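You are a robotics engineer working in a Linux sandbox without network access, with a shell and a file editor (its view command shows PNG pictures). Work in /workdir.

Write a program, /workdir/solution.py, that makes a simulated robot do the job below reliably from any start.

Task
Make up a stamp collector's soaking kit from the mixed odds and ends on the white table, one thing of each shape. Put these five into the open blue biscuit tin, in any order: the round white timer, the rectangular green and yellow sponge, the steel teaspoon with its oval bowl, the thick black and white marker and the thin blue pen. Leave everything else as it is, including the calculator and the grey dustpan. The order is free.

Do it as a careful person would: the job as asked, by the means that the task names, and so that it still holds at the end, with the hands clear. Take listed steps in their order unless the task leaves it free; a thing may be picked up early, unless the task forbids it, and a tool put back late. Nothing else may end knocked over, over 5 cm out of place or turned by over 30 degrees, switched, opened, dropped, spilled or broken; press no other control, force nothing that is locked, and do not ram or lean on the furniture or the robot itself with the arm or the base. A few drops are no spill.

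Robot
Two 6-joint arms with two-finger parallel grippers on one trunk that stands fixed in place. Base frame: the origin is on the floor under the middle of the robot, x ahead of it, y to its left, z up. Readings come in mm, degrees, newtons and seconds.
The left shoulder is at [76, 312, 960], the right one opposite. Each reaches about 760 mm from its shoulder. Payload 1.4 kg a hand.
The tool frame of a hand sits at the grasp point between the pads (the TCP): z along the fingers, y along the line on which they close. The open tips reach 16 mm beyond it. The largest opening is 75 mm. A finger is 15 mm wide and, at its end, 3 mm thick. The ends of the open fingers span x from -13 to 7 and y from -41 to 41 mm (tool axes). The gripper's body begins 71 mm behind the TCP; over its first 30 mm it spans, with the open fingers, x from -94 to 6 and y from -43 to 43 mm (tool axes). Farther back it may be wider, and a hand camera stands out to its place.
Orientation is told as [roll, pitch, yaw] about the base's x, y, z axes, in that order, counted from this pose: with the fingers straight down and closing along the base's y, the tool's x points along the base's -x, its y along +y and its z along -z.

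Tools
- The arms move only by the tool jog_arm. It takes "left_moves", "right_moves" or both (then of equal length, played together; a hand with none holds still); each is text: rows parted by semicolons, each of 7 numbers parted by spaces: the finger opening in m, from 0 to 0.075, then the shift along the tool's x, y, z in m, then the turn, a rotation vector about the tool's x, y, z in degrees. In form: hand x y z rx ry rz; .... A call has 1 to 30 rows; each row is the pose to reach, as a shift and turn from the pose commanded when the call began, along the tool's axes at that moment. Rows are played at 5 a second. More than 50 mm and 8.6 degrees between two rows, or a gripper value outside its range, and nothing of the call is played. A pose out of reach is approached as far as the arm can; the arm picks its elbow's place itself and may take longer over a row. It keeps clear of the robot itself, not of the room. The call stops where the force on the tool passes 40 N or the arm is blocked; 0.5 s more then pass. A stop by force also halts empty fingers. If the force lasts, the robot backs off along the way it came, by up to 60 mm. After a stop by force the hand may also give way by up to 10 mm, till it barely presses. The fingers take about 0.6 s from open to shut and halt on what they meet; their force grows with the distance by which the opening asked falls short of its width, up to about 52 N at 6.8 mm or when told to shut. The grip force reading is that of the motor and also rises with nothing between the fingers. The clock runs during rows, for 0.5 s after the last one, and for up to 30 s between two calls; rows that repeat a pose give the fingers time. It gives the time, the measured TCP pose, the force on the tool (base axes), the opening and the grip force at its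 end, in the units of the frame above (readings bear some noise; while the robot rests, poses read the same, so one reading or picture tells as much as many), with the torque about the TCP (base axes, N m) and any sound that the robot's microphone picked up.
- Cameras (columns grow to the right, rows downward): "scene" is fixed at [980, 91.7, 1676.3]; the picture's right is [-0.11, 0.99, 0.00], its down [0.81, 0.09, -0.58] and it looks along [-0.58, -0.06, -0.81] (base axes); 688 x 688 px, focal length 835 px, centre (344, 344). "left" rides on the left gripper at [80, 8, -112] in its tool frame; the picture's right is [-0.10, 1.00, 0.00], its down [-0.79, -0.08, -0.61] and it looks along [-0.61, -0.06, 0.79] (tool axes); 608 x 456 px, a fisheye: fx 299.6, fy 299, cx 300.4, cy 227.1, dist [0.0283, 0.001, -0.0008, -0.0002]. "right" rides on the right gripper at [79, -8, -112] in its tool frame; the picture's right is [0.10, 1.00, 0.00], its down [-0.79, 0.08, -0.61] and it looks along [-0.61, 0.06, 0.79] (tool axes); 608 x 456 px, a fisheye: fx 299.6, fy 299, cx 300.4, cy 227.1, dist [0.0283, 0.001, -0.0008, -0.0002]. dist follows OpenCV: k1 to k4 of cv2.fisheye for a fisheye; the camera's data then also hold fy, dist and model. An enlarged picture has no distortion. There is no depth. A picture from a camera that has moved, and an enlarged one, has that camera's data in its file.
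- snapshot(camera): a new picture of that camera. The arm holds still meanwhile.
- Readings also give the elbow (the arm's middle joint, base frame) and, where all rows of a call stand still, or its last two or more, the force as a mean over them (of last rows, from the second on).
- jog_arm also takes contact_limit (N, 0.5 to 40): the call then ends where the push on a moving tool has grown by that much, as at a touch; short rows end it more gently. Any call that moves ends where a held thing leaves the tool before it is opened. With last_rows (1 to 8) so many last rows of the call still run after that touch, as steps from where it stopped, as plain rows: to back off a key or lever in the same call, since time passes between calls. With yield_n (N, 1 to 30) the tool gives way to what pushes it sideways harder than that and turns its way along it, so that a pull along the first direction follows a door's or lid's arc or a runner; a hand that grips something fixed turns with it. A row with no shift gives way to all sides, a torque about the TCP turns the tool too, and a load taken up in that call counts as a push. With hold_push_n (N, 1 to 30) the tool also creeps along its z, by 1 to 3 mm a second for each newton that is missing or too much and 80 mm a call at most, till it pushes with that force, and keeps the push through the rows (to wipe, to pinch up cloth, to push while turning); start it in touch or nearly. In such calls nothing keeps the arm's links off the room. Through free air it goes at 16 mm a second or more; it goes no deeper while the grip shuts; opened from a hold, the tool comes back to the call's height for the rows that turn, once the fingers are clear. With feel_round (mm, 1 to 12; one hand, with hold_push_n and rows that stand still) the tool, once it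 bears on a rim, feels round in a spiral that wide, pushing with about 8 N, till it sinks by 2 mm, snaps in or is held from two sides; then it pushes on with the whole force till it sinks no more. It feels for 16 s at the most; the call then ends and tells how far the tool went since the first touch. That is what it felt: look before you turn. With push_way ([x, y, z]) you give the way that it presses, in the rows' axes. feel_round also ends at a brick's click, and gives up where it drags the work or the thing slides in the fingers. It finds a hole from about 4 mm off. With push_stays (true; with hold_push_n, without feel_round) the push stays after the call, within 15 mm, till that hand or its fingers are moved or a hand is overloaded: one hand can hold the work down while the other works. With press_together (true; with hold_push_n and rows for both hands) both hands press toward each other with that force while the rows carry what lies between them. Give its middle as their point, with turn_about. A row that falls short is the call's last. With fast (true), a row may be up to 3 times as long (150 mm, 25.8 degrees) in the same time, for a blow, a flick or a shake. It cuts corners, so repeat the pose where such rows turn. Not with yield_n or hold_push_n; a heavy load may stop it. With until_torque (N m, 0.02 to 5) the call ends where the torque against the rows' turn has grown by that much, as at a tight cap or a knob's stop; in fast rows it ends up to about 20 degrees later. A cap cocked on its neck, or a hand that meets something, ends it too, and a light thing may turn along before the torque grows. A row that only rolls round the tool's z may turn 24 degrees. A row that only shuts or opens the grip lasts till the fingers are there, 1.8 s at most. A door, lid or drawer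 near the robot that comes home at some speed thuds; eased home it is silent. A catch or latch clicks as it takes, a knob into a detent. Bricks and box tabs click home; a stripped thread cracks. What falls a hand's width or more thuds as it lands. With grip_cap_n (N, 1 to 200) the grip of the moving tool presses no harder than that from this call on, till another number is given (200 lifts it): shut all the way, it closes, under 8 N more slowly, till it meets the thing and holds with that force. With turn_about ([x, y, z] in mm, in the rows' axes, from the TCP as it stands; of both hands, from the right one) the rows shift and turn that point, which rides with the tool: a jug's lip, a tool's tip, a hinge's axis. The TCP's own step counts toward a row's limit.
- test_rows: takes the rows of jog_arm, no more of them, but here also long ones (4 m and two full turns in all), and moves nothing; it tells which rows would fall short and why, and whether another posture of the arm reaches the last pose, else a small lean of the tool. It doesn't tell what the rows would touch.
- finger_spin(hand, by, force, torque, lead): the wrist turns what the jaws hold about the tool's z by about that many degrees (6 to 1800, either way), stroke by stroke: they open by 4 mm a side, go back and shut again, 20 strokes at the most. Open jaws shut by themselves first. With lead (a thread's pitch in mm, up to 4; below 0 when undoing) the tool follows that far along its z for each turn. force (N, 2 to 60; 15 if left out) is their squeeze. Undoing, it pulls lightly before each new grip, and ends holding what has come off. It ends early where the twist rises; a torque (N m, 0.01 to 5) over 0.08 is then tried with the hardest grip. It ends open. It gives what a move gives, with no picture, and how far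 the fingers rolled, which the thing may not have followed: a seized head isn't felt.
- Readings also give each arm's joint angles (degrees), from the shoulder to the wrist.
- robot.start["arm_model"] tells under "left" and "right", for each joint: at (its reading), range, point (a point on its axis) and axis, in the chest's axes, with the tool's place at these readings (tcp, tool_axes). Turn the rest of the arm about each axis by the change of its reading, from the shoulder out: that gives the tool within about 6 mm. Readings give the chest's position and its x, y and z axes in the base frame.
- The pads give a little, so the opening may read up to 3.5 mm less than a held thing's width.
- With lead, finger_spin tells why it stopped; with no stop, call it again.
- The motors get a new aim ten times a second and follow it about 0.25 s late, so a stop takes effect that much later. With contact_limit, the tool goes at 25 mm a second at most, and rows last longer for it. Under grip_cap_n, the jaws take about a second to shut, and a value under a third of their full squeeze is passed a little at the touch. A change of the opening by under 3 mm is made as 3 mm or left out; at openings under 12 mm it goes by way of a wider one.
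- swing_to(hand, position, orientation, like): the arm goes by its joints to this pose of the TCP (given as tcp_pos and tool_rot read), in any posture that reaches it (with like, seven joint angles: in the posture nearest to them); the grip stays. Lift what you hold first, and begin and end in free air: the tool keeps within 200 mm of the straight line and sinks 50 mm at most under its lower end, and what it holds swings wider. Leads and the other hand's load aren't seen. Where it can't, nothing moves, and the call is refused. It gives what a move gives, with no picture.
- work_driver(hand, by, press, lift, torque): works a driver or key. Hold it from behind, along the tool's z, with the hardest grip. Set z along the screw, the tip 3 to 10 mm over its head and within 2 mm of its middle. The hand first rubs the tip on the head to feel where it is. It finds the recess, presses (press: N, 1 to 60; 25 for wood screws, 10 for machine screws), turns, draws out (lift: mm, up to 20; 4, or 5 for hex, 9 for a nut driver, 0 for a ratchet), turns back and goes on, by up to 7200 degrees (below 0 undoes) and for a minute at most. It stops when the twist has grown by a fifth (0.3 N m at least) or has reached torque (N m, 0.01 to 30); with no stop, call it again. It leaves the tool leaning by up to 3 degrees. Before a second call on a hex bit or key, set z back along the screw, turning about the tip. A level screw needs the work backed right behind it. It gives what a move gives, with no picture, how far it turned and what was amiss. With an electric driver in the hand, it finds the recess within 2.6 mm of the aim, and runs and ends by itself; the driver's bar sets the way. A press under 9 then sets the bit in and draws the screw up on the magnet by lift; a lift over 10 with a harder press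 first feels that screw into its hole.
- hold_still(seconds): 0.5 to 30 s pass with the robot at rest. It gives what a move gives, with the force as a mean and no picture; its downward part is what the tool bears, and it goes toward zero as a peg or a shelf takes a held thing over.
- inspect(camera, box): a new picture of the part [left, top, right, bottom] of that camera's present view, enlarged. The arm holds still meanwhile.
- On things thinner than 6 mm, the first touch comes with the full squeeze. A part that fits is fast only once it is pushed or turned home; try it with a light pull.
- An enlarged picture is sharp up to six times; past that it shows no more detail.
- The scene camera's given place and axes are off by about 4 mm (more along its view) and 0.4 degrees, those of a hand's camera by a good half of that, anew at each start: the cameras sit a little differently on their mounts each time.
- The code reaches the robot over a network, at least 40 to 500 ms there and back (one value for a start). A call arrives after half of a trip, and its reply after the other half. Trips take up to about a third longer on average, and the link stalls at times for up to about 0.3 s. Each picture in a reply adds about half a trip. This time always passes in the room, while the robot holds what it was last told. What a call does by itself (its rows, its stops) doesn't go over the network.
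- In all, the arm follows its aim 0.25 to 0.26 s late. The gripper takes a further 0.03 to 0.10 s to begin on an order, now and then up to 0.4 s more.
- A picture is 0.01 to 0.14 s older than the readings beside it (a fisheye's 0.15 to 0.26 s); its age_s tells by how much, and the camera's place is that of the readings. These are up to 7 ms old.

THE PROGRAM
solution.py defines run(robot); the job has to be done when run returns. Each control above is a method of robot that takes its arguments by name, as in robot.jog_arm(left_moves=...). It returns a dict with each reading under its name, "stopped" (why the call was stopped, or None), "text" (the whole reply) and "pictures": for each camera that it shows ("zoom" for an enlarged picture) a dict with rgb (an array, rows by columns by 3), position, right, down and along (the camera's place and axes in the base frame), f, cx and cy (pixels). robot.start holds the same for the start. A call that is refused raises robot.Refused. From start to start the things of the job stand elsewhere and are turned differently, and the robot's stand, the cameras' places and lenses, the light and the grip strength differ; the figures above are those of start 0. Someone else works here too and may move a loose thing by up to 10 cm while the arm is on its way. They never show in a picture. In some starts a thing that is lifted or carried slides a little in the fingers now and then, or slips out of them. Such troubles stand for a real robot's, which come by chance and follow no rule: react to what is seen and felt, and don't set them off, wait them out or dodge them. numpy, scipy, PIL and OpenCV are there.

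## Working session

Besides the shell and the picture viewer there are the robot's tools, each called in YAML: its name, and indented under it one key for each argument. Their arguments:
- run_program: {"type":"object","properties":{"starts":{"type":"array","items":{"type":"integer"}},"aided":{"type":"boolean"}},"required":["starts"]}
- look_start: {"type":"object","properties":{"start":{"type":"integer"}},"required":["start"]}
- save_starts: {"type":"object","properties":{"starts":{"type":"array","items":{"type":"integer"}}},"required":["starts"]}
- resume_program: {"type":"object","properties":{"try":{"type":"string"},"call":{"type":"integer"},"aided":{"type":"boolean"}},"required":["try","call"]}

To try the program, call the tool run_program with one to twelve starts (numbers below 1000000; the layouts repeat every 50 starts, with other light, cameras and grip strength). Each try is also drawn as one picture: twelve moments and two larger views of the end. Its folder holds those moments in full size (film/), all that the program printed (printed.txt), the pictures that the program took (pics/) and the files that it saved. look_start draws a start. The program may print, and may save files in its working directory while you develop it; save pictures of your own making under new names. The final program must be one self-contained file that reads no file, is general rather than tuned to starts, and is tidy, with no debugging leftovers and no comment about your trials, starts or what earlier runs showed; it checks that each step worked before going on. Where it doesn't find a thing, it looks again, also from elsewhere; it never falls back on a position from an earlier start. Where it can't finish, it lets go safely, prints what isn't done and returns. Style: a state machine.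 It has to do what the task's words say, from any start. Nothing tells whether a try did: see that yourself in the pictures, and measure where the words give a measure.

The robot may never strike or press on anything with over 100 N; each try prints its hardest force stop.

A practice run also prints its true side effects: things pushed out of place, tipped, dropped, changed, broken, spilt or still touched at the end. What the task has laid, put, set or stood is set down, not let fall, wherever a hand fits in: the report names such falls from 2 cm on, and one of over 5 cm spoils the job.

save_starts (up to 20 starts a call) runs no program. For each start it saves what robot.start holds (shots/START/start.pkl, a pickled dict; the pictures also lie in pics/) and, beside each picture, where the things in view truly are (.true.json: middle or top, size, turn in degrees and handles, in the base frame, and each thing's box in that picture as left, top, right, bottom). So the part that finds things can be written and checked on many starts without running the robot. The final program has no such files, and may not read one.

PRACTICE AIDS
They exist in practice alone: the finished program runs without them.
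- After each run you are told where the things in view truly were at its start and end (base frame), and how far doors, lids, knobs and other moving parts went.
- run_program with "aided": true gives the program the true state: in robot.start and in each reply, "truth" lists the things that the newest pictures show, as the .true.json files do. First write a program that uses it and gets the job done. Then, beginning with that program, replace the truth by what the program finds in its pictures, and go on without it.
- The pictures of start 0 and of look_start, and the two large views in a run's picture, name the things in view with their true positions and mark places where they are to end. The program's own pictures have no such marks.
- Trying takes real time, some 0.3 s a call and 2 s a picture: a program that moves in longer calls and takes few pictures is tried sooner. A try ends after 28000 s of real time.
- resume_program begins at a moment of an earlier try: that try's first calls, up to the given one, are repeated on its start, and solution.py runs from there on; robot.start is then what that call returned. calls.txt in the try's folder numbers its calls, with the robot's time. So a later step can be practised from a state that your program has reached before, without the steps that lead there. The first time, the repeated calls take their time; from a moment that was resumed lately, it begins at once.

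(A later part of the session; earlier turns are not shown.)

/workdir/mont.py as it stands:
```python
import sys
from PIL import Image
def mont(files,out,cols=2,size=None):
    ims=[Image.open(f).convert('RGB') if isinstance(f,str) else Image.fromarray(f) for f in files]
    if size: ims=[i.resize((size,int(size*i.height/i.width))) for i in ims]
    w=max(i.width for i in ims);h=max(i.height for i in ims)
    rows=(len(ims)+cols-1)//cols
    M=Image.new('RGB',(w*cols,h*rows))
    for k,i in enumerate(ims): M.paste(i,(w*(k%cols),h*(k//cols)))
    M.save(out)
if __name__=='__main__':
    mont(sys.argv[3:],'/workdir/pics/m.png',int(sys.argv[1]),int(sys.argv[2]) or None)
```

run_program:
  starts: [30,31,32,33,34,35,36,37,38,39]

```text
start 30: the program ran to its end; ended at 489 s after 350 calls; force stops 0; side effects: none; picture: runs/043_start30/film.png
truly, at the start (base frame, mm): kitchen timer middle [604.0, 230.0, 771.0], turned -90.0 degrees; biscuit tin top [648.0, -115.0, 754.0], turned -97.0 degrees; sponge middle [587.0, 125.0, 770.0]; marker pen middle [664.0, 170.0, 763.0], turned -90.0 degrees; teaspoon middle [449.0, -68.0, 757.0], turned 114.0 degrees; pen middle [512.0, -315.0, 755.0], turned 5.0 degrees; biscuit tin middle [648.0, -115.0, 792.0], turned -97.0 degrees
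truly, at the end (base frame, mm): kitchen timer middle [642.0, -92.0, 803.0], turned -82.0 degrees; biscuit tin top [649.0, -115.0, 754.0], turned -96.0 degrees; sponge middle [643.0, -87.0, 770.0]; marker pen middle [654.0, -145.0, 763.0], turned 28.0 degrees; teaspoon middle [661.0, -162.0, 761.0], turned 21.0 degrees; pen middle [653.0, -130.0, 759.0], turned 25.0 degrees
truly, parts that move: dial turns from 0 (shut) to 355 (open) degrees: 0 at the start, 0 to 0 on the way, 0 at the end
lift, teaspoon: the right arm was stopped: stopped in row 3 (right hand): the held thing left the tool; the commanded pose is now the measured one
All five things are in the tin.

start 31: the program ran to its end; ended at 385 s after 278 calls; force stops 0; side effects: none; picture: runs/043_start31/film.png
truly, at the start (base frame, mm): kitchen timer middle [544.0, 180.0, 771.0], turned -90.0 degrees; biscuit tin top [603.0, -171.0, 754.0], turned -78.0 degrees; sponge middle [527.0, 75.0, 770.0]; marker pen middle [604.0, 120.0, 763.0], turned -90.0 degrees; teaspoon middle [417.0, -69.0, 757.0], turned -91.0 degrees; pen middle [441.0, -313.0, 755.0], turned 112.0 degrees; biscuit tin middle [603.0, -171.0, 792.0], turned -78.0 degrees; dial middle [544.0, 180.0, 802.0], turned to 0.0 degrees (shut 0.0, open 355.0)
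truly, at the end (base frame, mm): kitchen timer middle [599.0, -137.0, 803.0], turned -85.0 degrees; biscuit tin top [604.0, -166.0, 754.0], turned -78.0 degrees; sponge middle [598.0, -133.0, 770.0]; marker pen middle [616.0, -198.0, 764.0], turned 10.0 degrees; teaspoon middle [618.0, -216.0, 761.0], turned -164.0 degrees; pen middle [602.0, -182.0, 759.0], turned -166.0 degrees; funnel middle [677.0, -370.0, 856.0], turned -90.0 degrees
truly, parts that move: dial turns from 0 (shut) to 355 (open) degrees: 0 at the start, 0 to 0 on the way, 0 at the end
All five things are in the tin.

start 32: the program ran to its end; ended at 385 s after 318 calls; force stops 0; side effects: none; picture: runs/043_start32/film.png
truly, at the start (base frame, mm): kitchen timer middle [529.0, 230.0, 771.0], turned -90.0 degrees; biscuit tin top [569.0, -95.0, 754.0], turned -179.0 degrees; sponge middle [512.0, 125.0, 770.0]; marker pen middle [589.0, 170.0, 763.0], turned -90.0 degrees; teaspoon middle [347.0, -170.0, 757.0], turned -88.0 degrees; pen middle [372.0, -304.0, 755.0], turned -36.0 degrees; biscuit tin middle [569.0, -95.0, 792.0], turned -179.0 degrees; dial middle [529.0, 230.0, 802.0], turned to 0.0 degrees (shut 0.0, open 355.0)
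truly, at the end (base frame, mm): kitchen timer middle [558.0, -75.0, 803.0], turned -88.0 degrees; biscuit tin top [569.0, -95.0, 754.0], turned -179.0 degrees; sponge middle [557.0, -72.0, 770.0]; marker pen middle [590.0, -126.0, 768.0], turned 17.0 degrees; teaspoon middle [590.0, -140.0, 761.0], turned -159.0 degrees; pen middle [574.0, -118.0, 759.0], turned 21.0 degrees
truly, parts that move: dial turns from 0 (shut) to 355 (open) degrees: 0 at the start, 0 to 0 on the way, 0 at the end
All five things are in the tin.

start 33: the program ran to its end; ended at 587 s after 507 calls; force stops 0; side effects: none; picture: runs/043_start33/film.png
truly, at the start (base frame, mm): kitchen timer middle [576.0, 280.0, 771.0], turned -90.0 degrees; biscuit tin top [596.0, -74.0, 754.0], turned -99.0 degrees; sponge middle [559.0, 175.0, 770.0]; marker pen middle [636.0, 220.0, 763.0], turned -90.0 degrees; teaspoon middle [403.0, 31.0, 757.0], turned -106.0 degrees; pen middle [612.0, -282.0, 755.0], turned -75.0 degrees; biscuit tin middle [596.0, -74.0, 792.0], turned -99.0 degrees; dial middle [576.0, 280.0, 802.0], turned to 0.0 degrees (shut 0.0, open 355.0)
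truly, at the end (base frame, mm): kitchen timer middle [589.0, -53.0, 803.0], turned -92.0 degrees; biscuit tin top [596.0, -74.0, 754.0], turned -99.0 degrees; sponge middle [583.0, -50.0, 770.0]; marker pen middle [607.0, -107.0, 764.0], turned 20.0 degrees; teaspoon middle [617.0, -122.0, 761.0], turned -152.0 degrees; pen middle [612.0, -282.0, 755.0], turned -75.0 degrees
truly, parts that move: dial turns from 0 (shut) to 355 (open) degrees: 0 at the start, 0 to 0.1 on the way, 0.1 at the end
approach, pen: the hand doesn't settle over it
approach, pen: the hand doesn't settle over it
approach, pen: the hand doesn't settle over it
approach, pen: the hand doesn't settle over it
approach, pen: the hand doesn't settle over it
approach, pen: the hand doesn't settle over it
approach, pen: the hand doesn't settle over it
approach, pen: the hand doesn't settle over it
aim, timer: it has moved
Not in the tin: pen

start 34: the program ran to its end; ended at 498 s after 328 calls; force stops 0; side effects: none; picture: runs/043_start34/film.png
truly, at the start (base frame, mm): kitchen timer middle [583.0, 230.0, 771.0], turned -90.0 degrees; biscuit tin top [624.0, -80.0, 754.0], turned 97.0 degrees; sponge middle [566.0, 125.0, 770.0]; marker pen middle [643.0, 170.0, 763.0], turned -90.0 degrees; teaspoon middle [385.0, 21.0, 757.0], turned -91.0 degrees; pen middle [475.0, -302.0, 755.0], turned 100.0 degrees; biscuit tin middle [624.0, -80.0, 792.0], turned 97.0 degrees
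truly, at the end (base frame, mm): kitchen timer middle [619.0, -51.0, 803.0], turned -87.0 degrees; biscuit tin top [624.0, -79.0, 754.0], turned 97.0 degrees; sponge middle [607.0, -51.0, 770.0]; marker pen middle [643.0, -131.0, 763.0], turned 22.0 degrees; teaspoon middle [635.0, -114.0, 761.0], turned -166.0 degrees; pen middle [629.0, -99.0, 760.0], turned -163.0 degrees
truly, parts that move: dial turns from 0 (shut) to 355 (open) degrees: 0 at the start, 0 to 0 on the way, 0 at the end
All five things are in the tin.

start 35: the program ran to its end; ended at 446 s after 326 calls; force stops 0; side effects: none; picture: runs/043_start35/film.png
truly, at the start (base frame, mm): kitchen timer middle [540.0, 240.0, 771.0], turned -90.0 degrees; biscuit tin top [614.0, -74.0, 754.0], turned 104.0 degrees; sponge middle [523.0, 135.0, 770.0]; marker pen middle [600.0, 180.0, 763.0], turned -90.0 degrees; teaspoon middle [408.0, -141.0, 757.0], turned -80.0 degrees; pen middle [548.0, -317.0, 755.0], turned -106.0 degrees; dial middle [540.0, 240.0, 802.0], turned to 0.0 degrees (shut 0.0, open 355.0); biscuit tin middle [614.0, -74.0, 792.0], turned 104.0 degrees
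truly, at the end (base frame, mm): kitchen timer middle [614.0, -53.0, 803.0], turned -73.0 degrees; biscuit tin top [619.0, -77.0, 754.0], turned 104.0 degrees; sponge middle [609.0, -51.0, 770.0]; marker pen middle [631.0, -97.0, 764.0], turned 16.0 degrees; teaspoon middle [634.0, -122.0, 761.0], turned -160.0 degrees; pen middle [622.0, -86.0, 759.0], turned -163.0 degrees
truly, parts that move: dial turns from 0 (shut) to 355 (open) degrees: 0 at the start, 0 to 0 on the way, 0 at the end
All five things are in the tin.

start 36: the program ran to its end; ended at 440 s after 325 calls; force stops 0; side effects: none; picture: runs/043_start36/film.png
truly, at the start (base frame, mm): kitchen timer middle [545.0, 280.0, 771.0], turned -90.0 degrees; biscuit tin top [556.0, -54.0, 754.0], turned -1.0 degrees; sponge middle [528.0, 175.0, 770.0]; marker pen middle [605.0, 220.0, 763.0], turned -90.0 degrees; teaspoon middle [367.0, -143.0, 757.0], turned -25.0 degrees; pen middle [395.0, -289.0, 755.0], turned -59.0 degrees; biscuit tin middle [556.0, -54.0, 792.0], turned -1.0 degrees; dial middle [545.0, 280.0, 802.0], turned to 0.0 degrees (shut 0.0, open 355.0)
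truly, at the end (base frame, mm): kitchen timer middle [543.0, -26.0, 803.0], turned -77.0 degrees; biscuit tin top [556.0, -56.0, 754.0], turned -2.0 degrees; sponge middle [541.0, -23.0, 770.0]; marker pen middle [567.0, -66.0, 763.0], turned 26.0 degrees; teaspoon middle [557.0, -94.0, 761.0], turned 14.0 degrees; pen middle [560.0, -56.0, 758.0], turned 26.0 degrees
truly, parts that move: dial turns from 0 (shut) to 355 (open) degrees: 0 at the start, 0 to 0 on the way, 0 at the end
All five things are in the tin.

start 37: the program ran to its end; ended at 496 s after 413 calls; force stops 0; side effects: sponge was let fall 2 cm into its place; picture: runs/043_start37/film.png
truly, at the start (base frame, mm): kitchen timer middle [655.0, 230.0, 771.0], turned -90.0 degrees; biscuit tin top [691.0, -87.0, 754.0], turned -77.0 degrees; sponge middle [638.0, 125.0, 770.0]; marker pen middle [715.0, 170.0, 763.0], turned -90.0 degrees; teaspoon middle [478.0, -198.0, 757.0], turned 121.0 degrees; pen middle [617.0, -411.0, 755.0], turned 77.0 degrees
truly, at the end (base frame, mm): kitchen timer middle [669.0, -68.0, 806.0], turned -62.0 degrees; biscuit tin top [691.0, -87.0, 754.0], turned -77.0 degrees; sponge middle [687.0, -64.0, 773.0]; marker pen middle [722.0, -133.0, 763.0], turned 33.0 degrees; teaspoon middle [692.0, -119.0, 761.0], turned -154.0 degrees; pen middle [713.0, -93.0, 759.0], turned 20.0 degrees
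truly, parts that move: dial turns from 0 (shut) to 355 (open) degrees: 0 at the start, 0 to 0 on the way, 0 at the end
approach, teaspoon: not where it was
aim, marker: lost sight of it
aim, marker: it has moved
carry, timer: the left arm was stopped: stopped in row 8 (left hand): the held thing left the tool; the commanded pose is now the measured one
All five things are in the tin.

start 38: the program ran to its end; ended at 492 s after 359 calls; force stops 0; side effects: none; picture: runs/043_start38/film.png
truly, at the start (base frame, mm): kitchen timer middle [604.0, 230.0, 771.0], turned -90.0 degrees; biscuit tin top [638.0, -113.0, 754.0], turned -98.0 degrees; sponge middle [587.0, 125.0, 770.0]; marker pen middle [664.0, 170.0, 763.0], turned -90.0 degrees; teaspoon middle [431.0, -36.0, 757.0], turned 160.0 degrees; pen middle [582.0, -341.0, 755.0], turned 100.0 degrees
truly, at the end (base frame, mm): kitchen timer middle [636.0, -96.0, 803.0], turned -84.0 degrees; biscuit tin top [638.0, -113.0, 754.0], turned -98.0 degrees; sponge middle [632.0, -88.0, 770.0]; marker pen middle [648.0, -135.0, 764.0], turned 13.0 degrees; teaspoon middle [649.0, -161.0, 761.0], turned -165.0 degrees; pen middle [643.0, -123.0, 758.0], turned -166.0 degrees
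truly, parts that move: dial turns from 0 (shut) to 355 (open) degrees: 0 at the start, 0 to 0 on the way, 0 at the end
set_down, timer: the hand met something 11 mm early
All five things are in the tin.

start 39: the program ran to its end; ended at 431 s after 292 calls; force stops 0; side effects: none; picture: runs/043_start39/film.png
truly, at the start (base frame, mm): kitchen timer middle [509.0, 230.0, 771.0], turned -90.0 degrees; biscuit tin top [519.0, -101.0, 754.0], turned -85.0 degrees; sponge middle [492.0, 125.0, 770.0]; marker pen middle [569.0, 170.0, 763.0], turned -90.0 degrees; teaspoon middle [379.0, -80.0, 757.0], turned -90.0 degrees; pen middle [550.0, -349.0, 755.0], turned 135.0 degrees; biscuit tin middle [519.0, -101.0, 792.0], turned -85.0 degrees; dial middle [509.0, 230.0, 802.0], turned to 0.0 degrees (shut 0.0, open 355.0)
truly, at the end (base frame, mm): kitchen timer middle [518.0, -79.0, 803.0], turned 116.0 degrees; biscuit tin top [528.0, -105.0, 754.0], turned -88.0 degrees; sponge middle [521.0, -75.0, 770.0]; marker pen middle [537.0, -135.0, 762.0], turned -161.0 degrees; teaspoon middle [548.0, -151.0, 761.0], turned -154.0 degrees; pen middle [527.0, -122.0, 760.0], turned -161.0 degrees
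truly, parts that move: dial turns from 0 (shut) to 355 (open) degrees: 0 at the start, 0 to 0 on the way, 0 at the end
All five things are in the tin.
```

View /workdir/runs/043_start33/film.png

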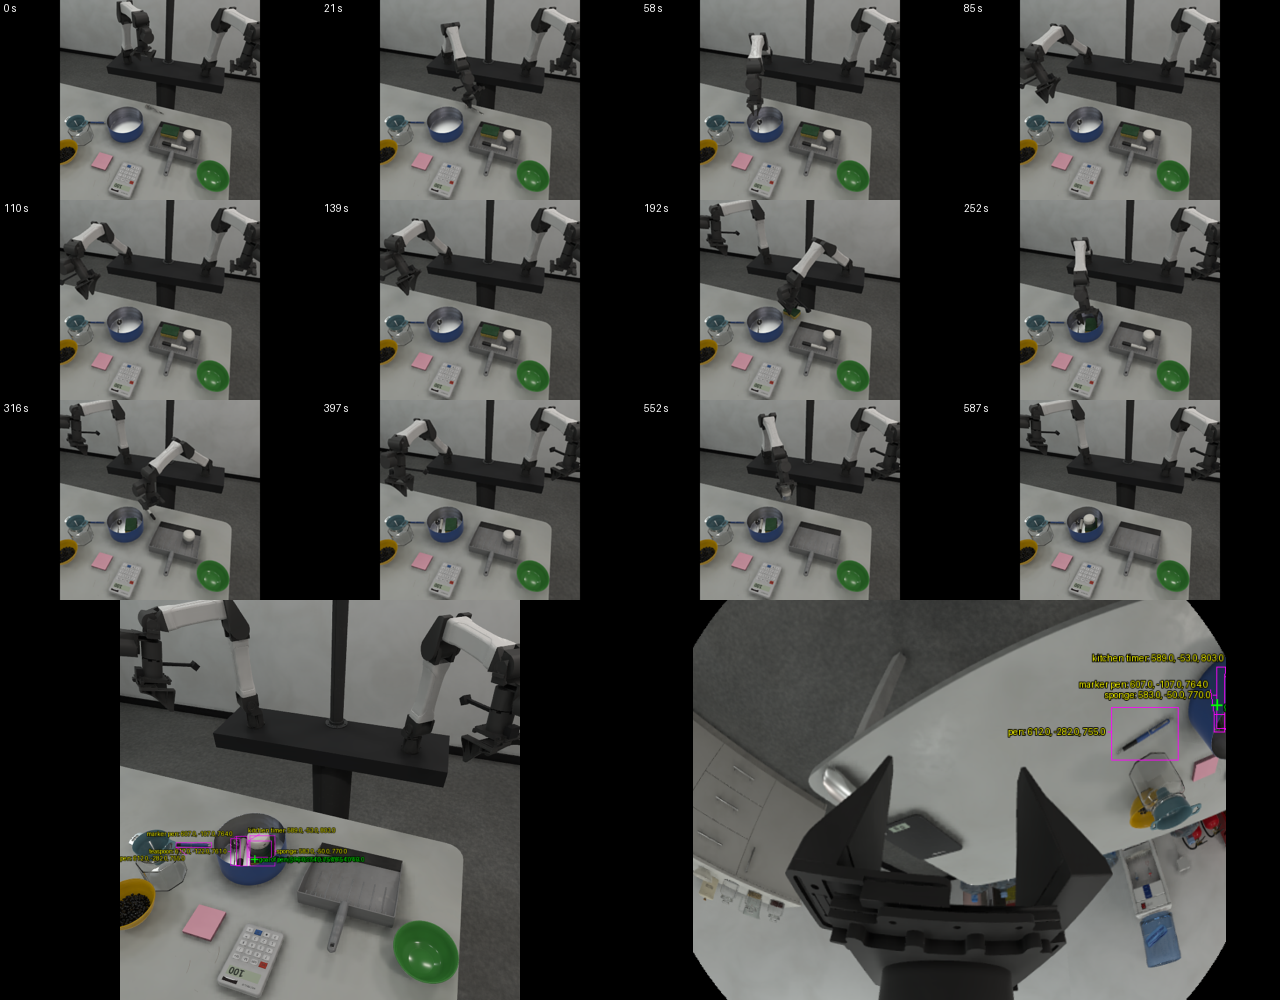

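```bash
cd /workdir && ls runs/043_start33 runs/043_start33/pics | head -150 && cat runs/043_start33/printed.txt && cut -c1-160 runs/043_start33/calls.txt | sed -n 1,130p
```

```text
runs/043_start33:
calls.txt
film
film.png
pics
printed.txt
solution.py

runs/043_start33/pics:
000_left.json
000_left.png
000_right.json
000_right.png
000_scene.json
000_scene.png
001_zoom.json
001_zoom.png
002_zoom.json
002_zoom.png
004_zoom.json
004_zoom.png
006_scene.json
006_scene.png
007_zoom.json
007_zoom.png
008_zoom.json
008_zoom.png
010_right.json
010_right.png
011_zoom.json
011_zoom.png
016_right.json
016_right.png
020_right.json
020_right.png
032_right.json
032_right.png
038_right.json
038_right.png
058_right.json
058_right.png
064_right.json
064_right.png
070_right.json
070_right.png
075_right.json
075_right.png
081_right.json
081_right.png
087_right.json
087_right.png
093_right.json
093_right.png
099_right.json
099_right.png
104_right.json
104_right.png
110_right.json
110_right.png
116_right.json
116_right.png
122_right.json
122_right.png
128_right.json
128_right.png
133_right.json
133_right.png
139_right.json
139_right.png
144_right.json
144_right.png
150_right.json
150_right.png
155_right.json
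155_right.png
161_right.json
161_right.png
166_right.json
166_right.png
172_right.json
172_right.png
176_left.json
176_left.png
178_left.json
178_left.png
180_left.json
180_left.png
191_left.json
191_left.png
197_left.json
197_left.png
211_left.json
211_left.png
214_left.json
214_left.png
219_right.json
219_right.png
226_right.json
226_right.png
236_right.json
236_right.png
240_right.json
240_right.png
255_right.json
255_right.png
259_right.json
259_right.png
264_left.json
264_left.png
270_left.json
270_left.png
284_left.json
284_left.png
288_left.json
288_left.png
303_left.json
303_left.png
310_right.json
310_right.png
314_right.json
314_right.png
325_right.json
325_right.png
329_right.json
329_right.png
348_right.json
348_right.png
349_zoom.json
349_zoom.png
355_right.json
355_right.png
360_right.json
360_right.png
365_right.json
365_right.png
370_right.json
370_right.png
375_right.json
375_right.png
381_right.json
381_right.png
386_right.json
386_right.png
391_right.json
391_right.png
396_right.json
396_right.png
401_right.json
401_right.png
407_right.json
approach, pen: the hand doesn't settle over it
approach, pen: the hand doesn't settle over it
approach, pen: the hand doesn't settle over it
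approach, pen: the hand doesn't settle over it
approach, pen: the hand doesn't settle over it
approach, pen: the hand doesn't settle over it
approach, pen: the hand doesn't settle over it
approach, pen: the hand doesn't settle over it
aim, timer: it has moved
Not in the tin: pen
1 3.6 s inspect
2 5.3 s inspect
3 6.3 s inspect
4 9.8 s jog_arm
5 9.9 s snapshot
6 11.1 s inspect
7 11.5 s inspect
8 14.6 s jog_arm
9 14.8 s snapshot
10 15.9 s inspect
11 21.0 s jog_arm
12 21.8 s jog_arm
13 22.0 s snapshot
14 23.7 s jog_arm
15 24.5 s jog_arm
16 25.4 s jog_arm
17 25.5 s snapshot
18 26.6 s jog_arm
19 27.4 s jog_arm
20 28.3 s jog_arm
21 29.1 s jog_arm
22 30.0 s jog_arm
23 30.9 s jog_arm
24 33.6 s jog_arm
25 35.0 s jog_arm
26 36.0 s jog_arm
27 36.2 s snapshot
28 37.5 s jog_arm
29 40.3 s jog_arm
30 41.2 s jog_arm
31 42.0 s jog_arm
32 42.2 s snapshot
33 43.7 s jog_arm
34 44.8 s jog_arm
35 45.8 s jog_arm
36 46.9 s jog_arm
37 47.9 s jog_arm
38 49.0 s jog_arm
39 49.8 s jog_arm
40 50.7 s jog_arm
41 51.5 s jog_arm
42 52.4 s jog_arm
43 53.2 s jog_arm
44 54.5 s jog_arm
45 56.3 s jog_arm
46 58.0 s jog_arm
47 58.8 s jog_arm
48 60.3 s jog_arm
49 60.4 s snapshot
50 68.5 s jog_arm
51 69.4 s jog_arm
52 70.2 s jog_arm
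53 71.1 s jog_arm
54 71.2 s snapshot
55 72.3 s jog_arm
56 73.2 s jog_arm
57 74.0 s jog_arm
58 74.9 s jog_arm
59 75.0 s snapshot
60 76.1 s jog_arm
61 77.0 s jog_arm
62 77.8 s jog_arm
63 78.7 s jog_arm
64 78.8 s snapshot
65 79.9 s jog_arm
66 80.8 s jog_arm
67 81.6 s jog_arm
68 82.5 s jog_arm
69 82.6 s snapshot
70 83.9 s jog_arm
71 85.0 s jog_arm
72 85.8 s jog_arm
73 86.9 s jog_arm
74 87.0 s snapshot
75 92.3 s jog_arm
76 93.2 s jog_arm
77 94.0 s jog_arm
78 94.8 s jog_arm
79 95.0 s snapshot
80 96.1 s jog_arm
81 97.0 s jog_arm
82 97.8 s jog_arm
83 98.6 s jog_arm
84 98.8 s snapshot
85 99.9 s jog_arm
86 100.7 s jog_arm
87 101.6 s jog_arm
88 102.5 s jog_arm
89 102.7 s snapshot
90 103.8 s jog_arm
91 104.6 s jog_arm
92 105.5 s jog_arm
93 106.3 s jog_arm
94 106.4 s snapshot
95 107.7 s jog_arm
96 108.8 s jog_arm
97 109.6 s jog_arm
98 110.7 s jog_arm
99 110.8 s snapshot
100 115.9 s jog_arm
101 116.7 s jog_arm
102 117.5 s jog_arm
103 118.4 s jog_arm
104 118.5 s snapshot
105 119.7 s jog_arm
106 120.5 s jog_arm
107 121.4 s jog_arm
108 122.2 s jog_arm
109 122.3 s snapshot
110 123.5 s jog_arm
111 124.3 s jog_arm
112 125.3 s jog_arm
113 126.1 s jog_arm
114 126.2 s snapshot
115 127.4 s jog_arm
116 128.2 s jog_arm
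117 129.1 s jog_arm
118 129.9 s jog_arm
119 130.1 s snapshot
120 131.4 s jog_arm
121 132.4 s jog_arm
122 133.3 s jog_arm
123 134.3 s jog_arm
124 134.4 s snapshot
125 139.2 s jog_arm
126 140.0 s jog_arm
127 140.9 s jog_arm
128 141.7 s jog_arm
129 141.9 s snapshot
130 143.1 s jog_arm
```

```bash
cd /workdir && cat debug.py && cat src/e_world.py
```

```text
# ================= development wrapper (not part of the final program)
import time as _time, traceback as _tb, pickle as _pk
np.set_printoptions(suppress=True, linewidth=200, precision=1)
_out = None; _job = None; _truth = {}; _n = [0]; _shots = []
def _log(*a): print(*a, file=_out, flush=True)
_NAMES={'biscuit tin':TIN,'kitchen timer':TIMER,'sponge':SPONGE,'marker pen':MARKER,'pen':PEN,'teaspoon':SPOON}
class _Robot:
    def __init__(s, r): s.r = r; s.start = r.start; s.Refused = r.Refused
    def __getattr__(s, name):
        def call(**kw):
            rep = getattr(s.r, name)(**kw); _n[0] += 1
            for t in rep.get('truth') or []:
                if t['name'] in _NAMES and 'centre' in t: _truth[_NAMES[t['name']]] = t
            s.last = rep
            if rep.get('stopped'): _log('   STOP', rep['stopped'], '|', rep['text'][:400].replace('\n',' '))
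            elif 'sound' in rep.get('text','') or 'heard' in rep.get('text',''): _log('   SOUND', [l for l in rep['text'].split('\n') if 'sound' in l or 'heard' in l])
            return rep
        return call
def _wrap(cls, name, after=None, before=None):
    f = getattr(cls, name)
    def g(self, *a, **k):
        m = before(self, *a, **k) if before else None
        r = f(self, *a, **k)
        if after: after(self, r, m, *a, **k)
        return r
    setattr(cls, name, g)
for _s in State:
    if _s is not State.DONE:
        _wrap(Job, _s.name.lower(), before=lambda j, _s=_s: _log(f'[{_n[0]}] {_s.name} {j.thing.name if j.thing else ""}'))
def _desc(side, tool): return 'xyz %s post %s slack %.0f' % (tool[:3,3].round(), posture(side, tool)[3:].round(), _job.world.slack(side, tool))
_wrap(Job, 'choose', after=lambda j, r, m: _log('   grip', j.thing.name, j.chosen_grip.side, 'cost %.1f' % j.chosen_grip.cost, j.goals[0].name, _desc(j.arm.side, j.chosen_grip.tool), 'bank %.0f open %.0f standoff %.0f' % (np.degrees(np.arcsin(j.chosen_grip.tool[2,1])), j.chosen_grip.opening, j.chosen_grip.standoff)) if r is State.APPROACH else None)
def _after_carry(j, r, m):
    if r is State.SET_DOWN:
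        c=j.world.at[TIN][:3,3]; q=apply(inverse(flat_pose(*c[:2],754,bearing('right',c))),j.place.at[None,:3,3])[0]
        _log('   place cost %.1f fall %.0f' % (j.place.cost, j.place.fall), q.round() if j.goals[0] is Goal.TIN else j.goals[0].name, _desc(j.arm.side, j.place.tool))
_wrap(Job, 'carry', after=_after_carry)
_steps = []
def _after_lower(a, r, m, goal, over, *up):
    d = twist_between(goal, a.tool)
    _log('   lower', ' '.join(_steps), '-> left %.1f' % r, 'lat(tool)', goal[:3,:3].T @ np.r_[d[3:5],0], 'rot', goal[:3,:3].T @ d[:3], 'F', a.robot.last.get(a.side+'_force'), 'at', a.tool[:3,3].round())
_wrap(Arm, 'lower', after=_after_lower, before=lambda a, *r: _steps.clear())
_wrap(Arm, 'glide', before=lambda a, tool, *r: a.tool[2,3], after=lambda a, r, m, tool, *x: _steps.append('%.0f/%.0f' % (m - a.tool[2,3], m - tool[2,3])))
_wrap(Arm, 'set_fingers', after=lambda a, r, m, o, **k: _log('   fingers', o, '->', a.gap, 'force', a.robot.last.get(a.side+'_finger_force'), 'moved', twist_between(m, a.tool)[3:]), before=lambda a, *r, **k: a.tool)
_fits = []
_fit0 = fit
def fit(view, shape, guess, spread):
    s = _fit0(view, shape, guess, spread); _fits.append((shape, s.match, s.shown)); return s
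def _after_load(a, r, m, view):
    _log('   held', twist_between(m, a.held), 'match %.2f shown %.2f' % max((f[1:] for f in _fits), key=lambda f: f[0]*min(f[1],.7)), 'n', len(_fits), 'gap', a.gap)
_wrap(Arm, 'find_load', before=lambda a, v: (_fits.clear(), a.held.copy())[1], after=_after_load)
def _before_obs(w, shot, wanted=(), inside=()):
    _fits.clear()
    arm = _job.arms.get(shot.camera) if _job else None
    _shots.append(dict(camera=shot.camera, picture=shot.view.picture, told=shot.told, mount=shot.mount, open=shot.view.open > .5, wanted=[s.name for s in wanted], inside=[s.name for s in inside],
        at={k.name: v.copy() for k, v in w.at.items()}, error={k: v.copy() for k, v in w.error.items()}, cov=w.covariance.copy(), bare=w.bare.copy(),
        form={k.name: ((k,) + OTHER_FORMS.get(k, ())).index(v) for k, v in w.form.items()}, touched=[k.name for k in w.touched], load=arm.load.name if arm and arm.load else None, held=arm.held if arm else None, gap=arm.gap if arm else None, truth={k.name: v for k, v in _truth.items()}))
def _after_obs(w, seen, m, shot, wanted=(), inside=()):
    best = {}
    for s, mt, sh in _fits: best[s] = max(best.get(s, (0, 0)), (mt, sh), key=lambda f: f[0]*min(f[1],.7))
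    _log('   look#%d' % (len(_shots)-1), shot.camera, ' '.join(('+' if s in [w.form[x] for x in seen] else '-') + s.name[:4] + ('' if s in SHAPES else '*') + '%.2f/%.1f' % b for s, b in best.items()), 'err', w.error[shot.camera], 'TRUE tin %s' % _truth[TIN]['centre'] if TIN in _truth else '')
    v = w.view_of(shot); im = v.picture['rgb'].copy(); im[v.open < .5] //= 2
    arm = _job.arms.get(shot.camera)
    todo = [(w.form[s], at, (0,255,0) if s in seen else (255,0,0)) for s, at in w.at.items()] + ([(arm.load, arm.tool @ arm.held, (255,255,0))] if arm and arm.load else [])
    for s, at, col in todo:
        for o in outlines(s, at, v.eye, 3.0):
            for x, y in np.clip(v.project(o.points), -9, 2000): cv2.circle(im, (int(round(x)), int(round(y))), 0, col, -1)
    cv2.putText(im, str(len(_shots)-1), (4, 20), 0, .7, (255,255,0), 2)
    cv2.imwrite('look%03d.jpg' % (len(_shots)-1), im[..., ::-1], [1, 92])
_wrap(World, 'relocate', before=lambda w, shot, shape, form, g: _log('   reloc', shape.name + ('' if form is shape else ' FORM%s' % (form.size,)), g.pose[:3,3].round(), 'was', w.at[shape][:3,3].round() if shape in w.at else None, '%.2f/%.1f' % (g.match, g.shown), 'zoom' if 'model' not in shot.view.picture and shot.view.picture['f'] != _job.robot.start['pictures']['scene']['f'] else ''))
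def _after_hangs(w, r, m, shot, thing, tips):
    lift = tips[:,2].min() + 8 - w.at[thing][2,3] - 31
    _log('   hangs', r, 'lift %.0f' % lift, 'at z %.0f' % w.at[thing][2,3], ' '.join('%.2f/%.1f' % f[1:] for f in _fits), 'TRUE %s' % _truth[thing]['centre'] if thing in _truth else '')
    cv2.imwrite('hang%03d.jpg' % _n[0], shot.view.picture['rgb'][..., ::-1], [1, 92])
_wrap(World, 'hangs', before=lambda *a: _fits.clear(), after=_after_hangs)
_wrap(World, 'observe', before=_before_obs, after=_after_obs)
_print = print
def run(robot):
    global _out, _job, print
    _out = open('out.txt', 'w'); _truth.clear(); _shots.clear(); _n[0] = 0; t0 = _time.process_time()
    def print(*a, **k):
        _print(*a, **k)
        if 'file' not in k: _print('!!', *a, file=_out, flush=True)
        import sys as _sys
        e = _sys.exc_info()[1]
        if e is not None and not isinstance(e, Trouble): _print('EXC ', _tb.format_exc()[-1200:], file=_out, flush=True); _print('EXC', repr(e))
    _job = None
    try:
        _job = Job(_Robot(robot)); _job.run()
    except Exception:
        print(_tb.format_exc()[-1200:])
    _log('cpu %.0f s, calls %d' % (_time.process_time() - t0, _n[0]))
    _pk.dump(_shots, open('shots.pkl', 'wb'))
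# ---------------------------------------------------------------- keeping track of the table

KIT = (SPOON, PEN, SPONGE, MARKER, TIMER)
BULKY = (SPONGE, TIMER)  # they may lie on top of the others
LANDMARKS = (TIN, SPONGE, TIMER, MARKER, PEN, PAN, SPOON)  # the surest first
SHAPES = (FUNNEL, *LANDMARKS)
MOUTH = TIN.parts[0].points
TIN_RADIUS, TIN_FLOOR, PAN_FLOOR = 95.0, 4.0, 3.5
MAP_CELL = 4.0

# Standard deviations of twists (three angles, three shifts).
ERROR_AT_START = {"left": (3.5, 3.5, 3, 5, 5, 5), "right": (3.5, 3.5, 3, 5, 5, 5), "scene": (0.4, 0.4, 0.4, 5, 5, 7)}
ERROR_PER_ROW = np.array([0.3, 0.3, 0.25, 1.2, 1.2, 1.2])
SIGHTING_NOISE = np.array([0.4, 0.4, 0.4, 0.6, 0.6, 0.8])
NEWLY_FOUND = np.array([1.0, 1.0, 30, 40, 40, 1.2])
SEARCH_SPREAD = np.array([1.5, 1.5, 20, 20, 20, 1.5])
JUST_LAID = np.array([3.0, 3.0, 8, 8, 8, 2.5])
JOSTLED = np.array([0.0, 0.0, 2, 8, 8, 0])
ON_A_HEAP = np.array([5.0, 5.0, 20, 20, 20, 6.0])
CERTAIN = 0.8  # a match that needs no closer look

# A picture with the told pose of what carries its camera, the camera's pose on that, and the camera's way to take one.
Shot = namedtuple("Shot", "camera view told mount take")


def square(at, reach):
    """The corners of an area around a pose."""
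    return at[:2, 3] + [[-reach], [reach]]


def spin_range(shape, middle=0.0, reach=180.0):
    """The turns about z at which a shape is looked for."""
    if not shape.period:
        return [middle]
    reach = min(reach, shape.period / 2)
    return middle + np.arange(-np.floor(reach / 6), np.floor(reach / 6) + 1) * 6


class World:
    """A Kalman filter over the things' poses and the errors of the arms' readings and of the scene camera.

    An arm's error is a twist of its hand, in axes that turn with the arm.
    """

    def __init__(self):
        self.at = {}
        self.form = {thing: thing for thing in SHAPES}  # the way up that each thing lies
        self.touched = set()                            # the things that may have tipped over or fallen
        self.error = {camera: np.zeros(6) for camera in ERROR_AT_START}
        self.slot = {key: slice(6 * i, 6 * i + 6) for i, key in enumerate((*SHAPES, *self.error))}
        self.covariance = np.zeros((6 * len(self.slot),) * 2)
        for camera, spread in ERROR_AT_START.items():
            self.loosen(camera, spread)
        self.map_size = np.ceil((WORK_AREA[1] - WORK_AREA[0]) / MAP_CELL).astype(int)
        self.bare = np.zeros(self.map_size, bool)

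    def loosen(self, key, spread):
        self.covariance[self.slot[key], self.slot[key]] += np.diag(np.square(spread))

    def put(self, thing, at, spread):
        self.at[thing] = at
        self.covariance[self.slot[thing], :] = self.covariance[:, self.slot[thing]] = 0.0
        self.loosen(thing, spread)

    def in_tin(self, point):
        return TIN in self.at and np.linalg.norm(point[:2] - self.at[TIN][:2, 3]) < TIN_RADIUS

    def packed(self, thing):
        return thing in KIT and thing in self.at and self.in_tin(self.at[thing][:3, 3])

    def contents(self):
        return [thing for thing in KIT if self.packed(thing)]

    def floor(self, point):
        """The height of what a thing of the kit would lie on at a point."""
        if self.in_tin(point):
            return TABLE + TIN_FLOOR
        if PAN in self.at:
            x, y, _ = apply(inverse(self.at[PAN]), point[None])[0]
            if -153 < x < 62 and abs(y) < 122:
                return TABLE + PAN_FLOOR * ramp(x, -153, -125)
        return TABLE

    # -- readings and true poses

    @staticmethod
    def error_axes(camera, told):
        if camera == "scene":
            return np.eye(6)
        return np.kron(np.eye(2), turn("z", bearing(camera, apply(told, WRIST)[..., 0, :])))

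    def corrected(self, camera, told):
        """The true pose of a hand or of the scene camera."""
        return nudged(told, self.error_axes(camera, told) @ self.error[camera])

    def as_read(self, side, tool):
        """The reading at which a hand truly has a pose."""
        told = tool
        for _ in range(2):
            told = nudged(tool, -self.error_axes(side, told) @ self.error[side])
        return told

    def slack(self, side, tool):
        return slack(side, self.as_read(side, tool))

    # -- the filter

    def sensitivity(self, shot, thing):
        """How the state moves the pose at which a thing appears in a shot."""
        carried = np.eye(6)
        carried[3:, :3] = np.radians(np.cross(np.eye(3), self.at[thing][:3, 3] - shot.told[:3, 3]).T)
        rows = np.zeros((6, len(self.covariance)))
        rows[:, self.slot[thing]] = np.eye(6)
        rows[:, self.slot[shot.camera]] = -carried @ self.error_axes(shot.camera, shot.told)
        return rows

    def absorb(self, shot, thing, sighting, gate=np.inf):
        """Updates the state by a sighting, unless it is too unlikely."""
        q, rows = np.linalg.qr(sighting.rows)
        surprise = q.T @ sighting.gaps - rows @ twist_between(sighting.pose, self.at[thing])
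        model = rows @ self.sensitivity(shot, thing)
        expected = model @ self.covariance @ model.T + rows * SIGHTING_NOISE ** 2 @ rows.T + np.eye(len(rows))
        if surprise @ np.linalg.solve(expected, surprise) > gate:
            return False
        gain = np.linalg.solve(expected, model @ self.covariance).T
        step = gain @ surprise
        self.covariance -= gain @ expected @ gain.T
        for key in self.at:
            self.at[key] = nudged(self.at[key], step[self.slot[key]])
        for key in self.error:
            self.error[key] += step[self.slot[key]]
        return True

    def relocate(self, shot, thing, form, sighting):
        """Starts afresh with a thing that is new or has been moved; what is in the tin goes with the tin."""
        position = sighting.pose[:3, 3]
        if thing is TIN and TIN in self.at:
            shift = (position - self.at[TIN][:3, 3]) * [1, 1, 0]
            for content in self.contents():
                self.put(content, shifted(self.at[content], shift), JUST_LAID)
        if thing in KIT and self.in_tin(position):
            self.put(thing, sighting.pose, ON_A_HEAP)
        else:
            height = self.floor(position) if thing in KIT else TABLE
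            self.put(thing, flat_pose(*position[:2], height, yaw_of(sighting.pose)), NEWLY_FOUND)
        self.form[thing] = form
        self.absorb(shot, thing, sighting)

    # -- finding things in a shot

    def view_of(self, shot):
        return shot.view.seen_from(self.corrected(shot.camera, shot.told) @ shot.mount)

    def view_toward(self, shot, thing):
        """The view with what stands in front of a known thing masked out."""
        view = self.view_of(shot)
        distance = np.linalg.norm(self.at[thing][:3, 3] - view.eye)
        if self.packed(thing):
            view.open *= view.cover(apply(self.at[TIN], MOUTH), 1)
        for other in {TIN, *BULKY} & set(self.at) - {thing}:
            nested = TIN in (thing, other) and (self.packed(thing) or self.packed(other))
            if not nested and np.linalg.norm(self.at[other][:3, 3] - view.eye) < distance:
                view.block(self.form[other].points(self.at[other]), 2)
        return view

    def guesses(self, shot, view, thing, reversible):
        """Likely apparent poses of a known thing, each with the spread that is left about it."""
        at, form, model = self.at[thing], self.form[thing], self.sensitivity(shot, thing)
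        doubt = model @ self.covariance @ model.T + np.diag(SIGHTING_NOISE ** 2)
        ray = at[:3, 3] - view.eye
        level = np.c_[np.zeros((3, 2)), [0, 0, 1], np.eye(3, 2) * [[1], [1], [0]], np.r_[-ray[:2] / ray[2], 0]]
        level = level if form.period else level[:2]
        expected = level @ doubt @ level.T
        gain = np.linalg.solve(expected + 2 * np.eye(len(level)), level @ doubt).T
        spread = 2 * np.sqrt(np.diag(doubt))
        yield at, spread
        if reversible and form in (PEN, MARKER):
            yield at @ flat_pose(2 * form.parts[0].points[:, 0].mean(), 0.0, 0.0, 180), spread
        reach = 3 * np.sqrt(np.diag(expected)[:2, None].T) + 8
        for found in candidates(view, form, at[:2, 3] + [[-1], [1]] * reach, at[2, 3],
                                spin_range(form, yaw_of(at), 1.5 * spread[2]))[:2]:
            offset = np.r_[found[:2, 3] - at[:2, 3], wrapped(yaw_of(found) - yaw_of(at))]
            yield nudged(at, gain @ offset[:len(level)]), spread

    def hangs(self, shot, thing, tips):
        """Whether a thing appears lifted and against one of the fingertips, rather than where it lay."""
        view, at, form = self.view_toward(shot, thing), self.at[thing], self.form[thing]
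        lift = tips[:, 2].min() + PAD[2] - at[2, 3] - form.size[2]
        guesses = shifted(at, grid((-6, 6), (-6, 6), (0, lift)))
        best = max((fit(view, form, guess, ON_A_HEAP) for guess in guesses), key=lambda s: s.merit)
        touching = view.read(view.cover(form.points(best.pose), 14), view.project(tips)[None]).any()
        return touching and best.beats(0.8 * form.sure) and best.pose[2, 3] - at[2, 3] > 0.55 * lift

    def track(self, shot, thing, may_have_moved):
        """Looks for a thing near where it should be, and tells whether it is there."""
        view, at, form = self.view_toward(shot, thing), self.at[thing], self.form[thing]
        border = np.vstack([outline.points for outline in outlines(form, at, view.eye, 6.0)])
        if view.read(view.open, view.project(border)[None]).mean() < 0.25 or view.pixel_size(at[:3, 3]) > 2.2:
            return False
        guesses = self.guesses(shot, view, thing, may_have_moved)
        best = max((fit(view, form, *guess) for guess in guesses), key=lambda s: s.merit)
        if best.beats(0.8 * form.sure) and self.absorb(shot, thing, best, gate=35.0):
            return True
        if not best.beats(max(form.sure, 0.65)):
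            return False
        self.loosen(shot.camera, ERROR_AT_START[shot.camera])  # it may be the camera that has moved
        if may_have_moved:
            self.relocate(shot, thing, form, best)
        return may_have_moved

    def hunches(self, shot, thing, forms, area, inside, margin):
        """The likeliest forms and sightings of a thing all over an area, inside the tin or outside it."""
        view = self.view_of(shot)
        if inside:
            view.open *= view.cover(apply(self.at[TIN], MOUTH), 1)
        for other, at in self.at.items():
            nested = (other is TIN and inside) or (thing is TIN and self.packed(other))
            see_into = other is PAN and thing is not SPOON  # the pan's bright edges look like a spoon's handle
            beneath = inside and thing in BULKY and other in KIT and other not in BULKY
            if other is not thing and not (nested or see_into or beneath):
                for part in self.form[other].parts:
                    view.block(apply(at, part.points), 1)
        found, spread = [], ON_A_HEAP if inside else SEARCH_SPREAD
        for form in forms:
            for at in candidates(view, form, area, TABLE + inside * TIN_FLOOR, spin_range(form))[:6]:
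                if thing in KIT:
                    at = shifted(at, (self.floor(at[:3, 3]) - at[2, 3]) * UP)
                sighting = fit(view, form, fit(view, form, at, spread).pose, spread)
                where = sighting.pose[:3, 3]
                in_place = thing not in KIT or self.in_tin(where) == inside
                clear = view.pixel_size(where) < 2.0 and view.shows(form.parts[0].points, sighting.pose) > 0.3
                if in_place and clear and sighting.beats(form.sure + margin):
                    found.append((form, sighting))
        return sorted(found, key=lambda item: 0.7 * item[0].sure - item[1].merit)

    def search(self, shot, thing, area, inside):
        """Looks for a thing inside or outside the tin, enlarging what is doubtful. Tells whether it was found."""
        unlikely = self.packed(thing) and not inside if thing in KIT else thing in self.at
        margin = 0.15 * unlikely
        forms = (thing, *OTHER_FORMS.get(thing, ())) if thing in self.touched else (thing,)
        for form, sighting in self.hunches(shot, thing, forms, area, inside, margin - 0.17)[:3]:
            source = shot
            if thing in KIT and sighting.match < CERTAIN + margin:
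                source = shot.take(self.view_of(shot).box_around(form.points(sighting.pose)), shot.view.white)
                closer = self.hunches(source, thing, (form,), square(sighting.pose, 25), inside, margin)
                sighting = closer[0][1] if closer else None
            if sighting and sighting.beats(form.sure + margin):
                self.relocate(source, thing, form, sighting)
                return True
        return False

    def observe(self, shot, on_table=(), in_tin=()):
        """Updates the known things by a shot and searches it for the named ones. Gives those that it shows."""
        named = (*on_table, *in_tin)
        seen = {thing for thing in LANDMARKS if thing in self.at and self.track(shot, thing, thing in named)}
        for thing in SHAPES:
            searches = []
            if thing in on_table and (thing not in seen or self.packed(thing)):
                if thing in self.at and not self.packed(thing):
                    searches.append((square(self.at[thing], 110), False))
                searches.append((WORK_AREA, False))
            if thing in in_tin and thing not in seen and TIN in self.at:
                searches.append((square(self.at[TIN], TIN_RADIUS), True))
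            if any(self.search(shot, thing, area, inside) for area, inside in searches):
                seen.add(thing)
        if len(seen) >= 2 and TIN in self.at:
            self.note_bare_table(self.view_of(shot))
        return seen

    def take_away(self, thing):
        """Forgets where a thing lay. The gap that it made in the bare table closes."""
        cells = np.round((self.form[thing].points(self.at.pop(thing))[:, :2] - WORK_AREA[0]) / MAP_CELL)
        bare = self.bare.astype(np.uint8)
        footprint = cv2.fillConvexPoly(np.zeros_like(bare), cv2.convexHull(cells[:, ::-1].astype(np.int32)), 1)
        self.bare |= (cv2.dilate(footprint, disc(5)) & cv2.morphologyEx(bare, cv2.MORPH_CLOSE, disc(8))) > 0

    def note_bare_table(self, view):
        spots = WORK_AREA[0] + MAP_CELL * grid(*map(range, self.map_size))
        points = np.c_[spots, np.full(len(spots), TABLE)].reshape(*self.map_size, 3)
        near = np.linalg.norm(points - view.eye, axis=2) < min(2.0 * view.picture["f"], 2.5 * (view.eye[2] - TABLE))
        light = near & (view.read(view.cues["table"][0] * view.open, view.project(points)) > 0.7)
        _, patches = cv2.connectedComponents(cv2.erode(light.astype(np.uint8), np.ones((3, 3))))
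        beside_tin = np.linalg.norm(points[..., :2] - self.at[TIN][:2, 3], axis=2) < TIN_RADIUS + 50
        table = np.isin(patches, patches[beside_tin & (patches > 0)])
        self.bare |= cv2.dilate(table.astype(np.uint8), np.ones((3, 3))) > 0


def take_picture(robot, camera, box=None):
    if box:
        return robot.inspect(camera=camera, box=box)["pictures"]["zoom"]
    return robot.snapshot(camera=camera)["pictures"][camera]


class SceneCamera:
    def __init__(self, robot, world):
        self.robot, self.world = robot, world

    def shot(self, box=None, white=None, picture=None):
        view = View(picture or take_picture(self.robot, "scene", box), white)
        return Shot("scene", view, view.camera, np.eye(4), self.shot)

    def look(self, on_table=(), in_tin=(), picture=None):
        return self.world.observe(self.shot(picture=picture), on_table, in_tin)
```

```bash
cd /workdir && python3 mont.py 3 500 runs/043_start33/pics/{064,070,075,081,087,093}_right.png; cat runs/043_start33/pics/070_right.json | head -40
```

```text
{"position": [604.8, -406.3, 980.9], "right": [-0.8934, -0.3074, -0.3278], "down": [-0.4157, 0.2887, 0.8624], "along": [-0.1705, 0.9067, -0.3857], "f": 299.6, "cx": 300.4, "cy": 227.1, "fy": 299.0, "dist": [0.0283, 0.001, -0.0008, -0.0002], "model": "fisheye", "age_s": 0.199}
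```

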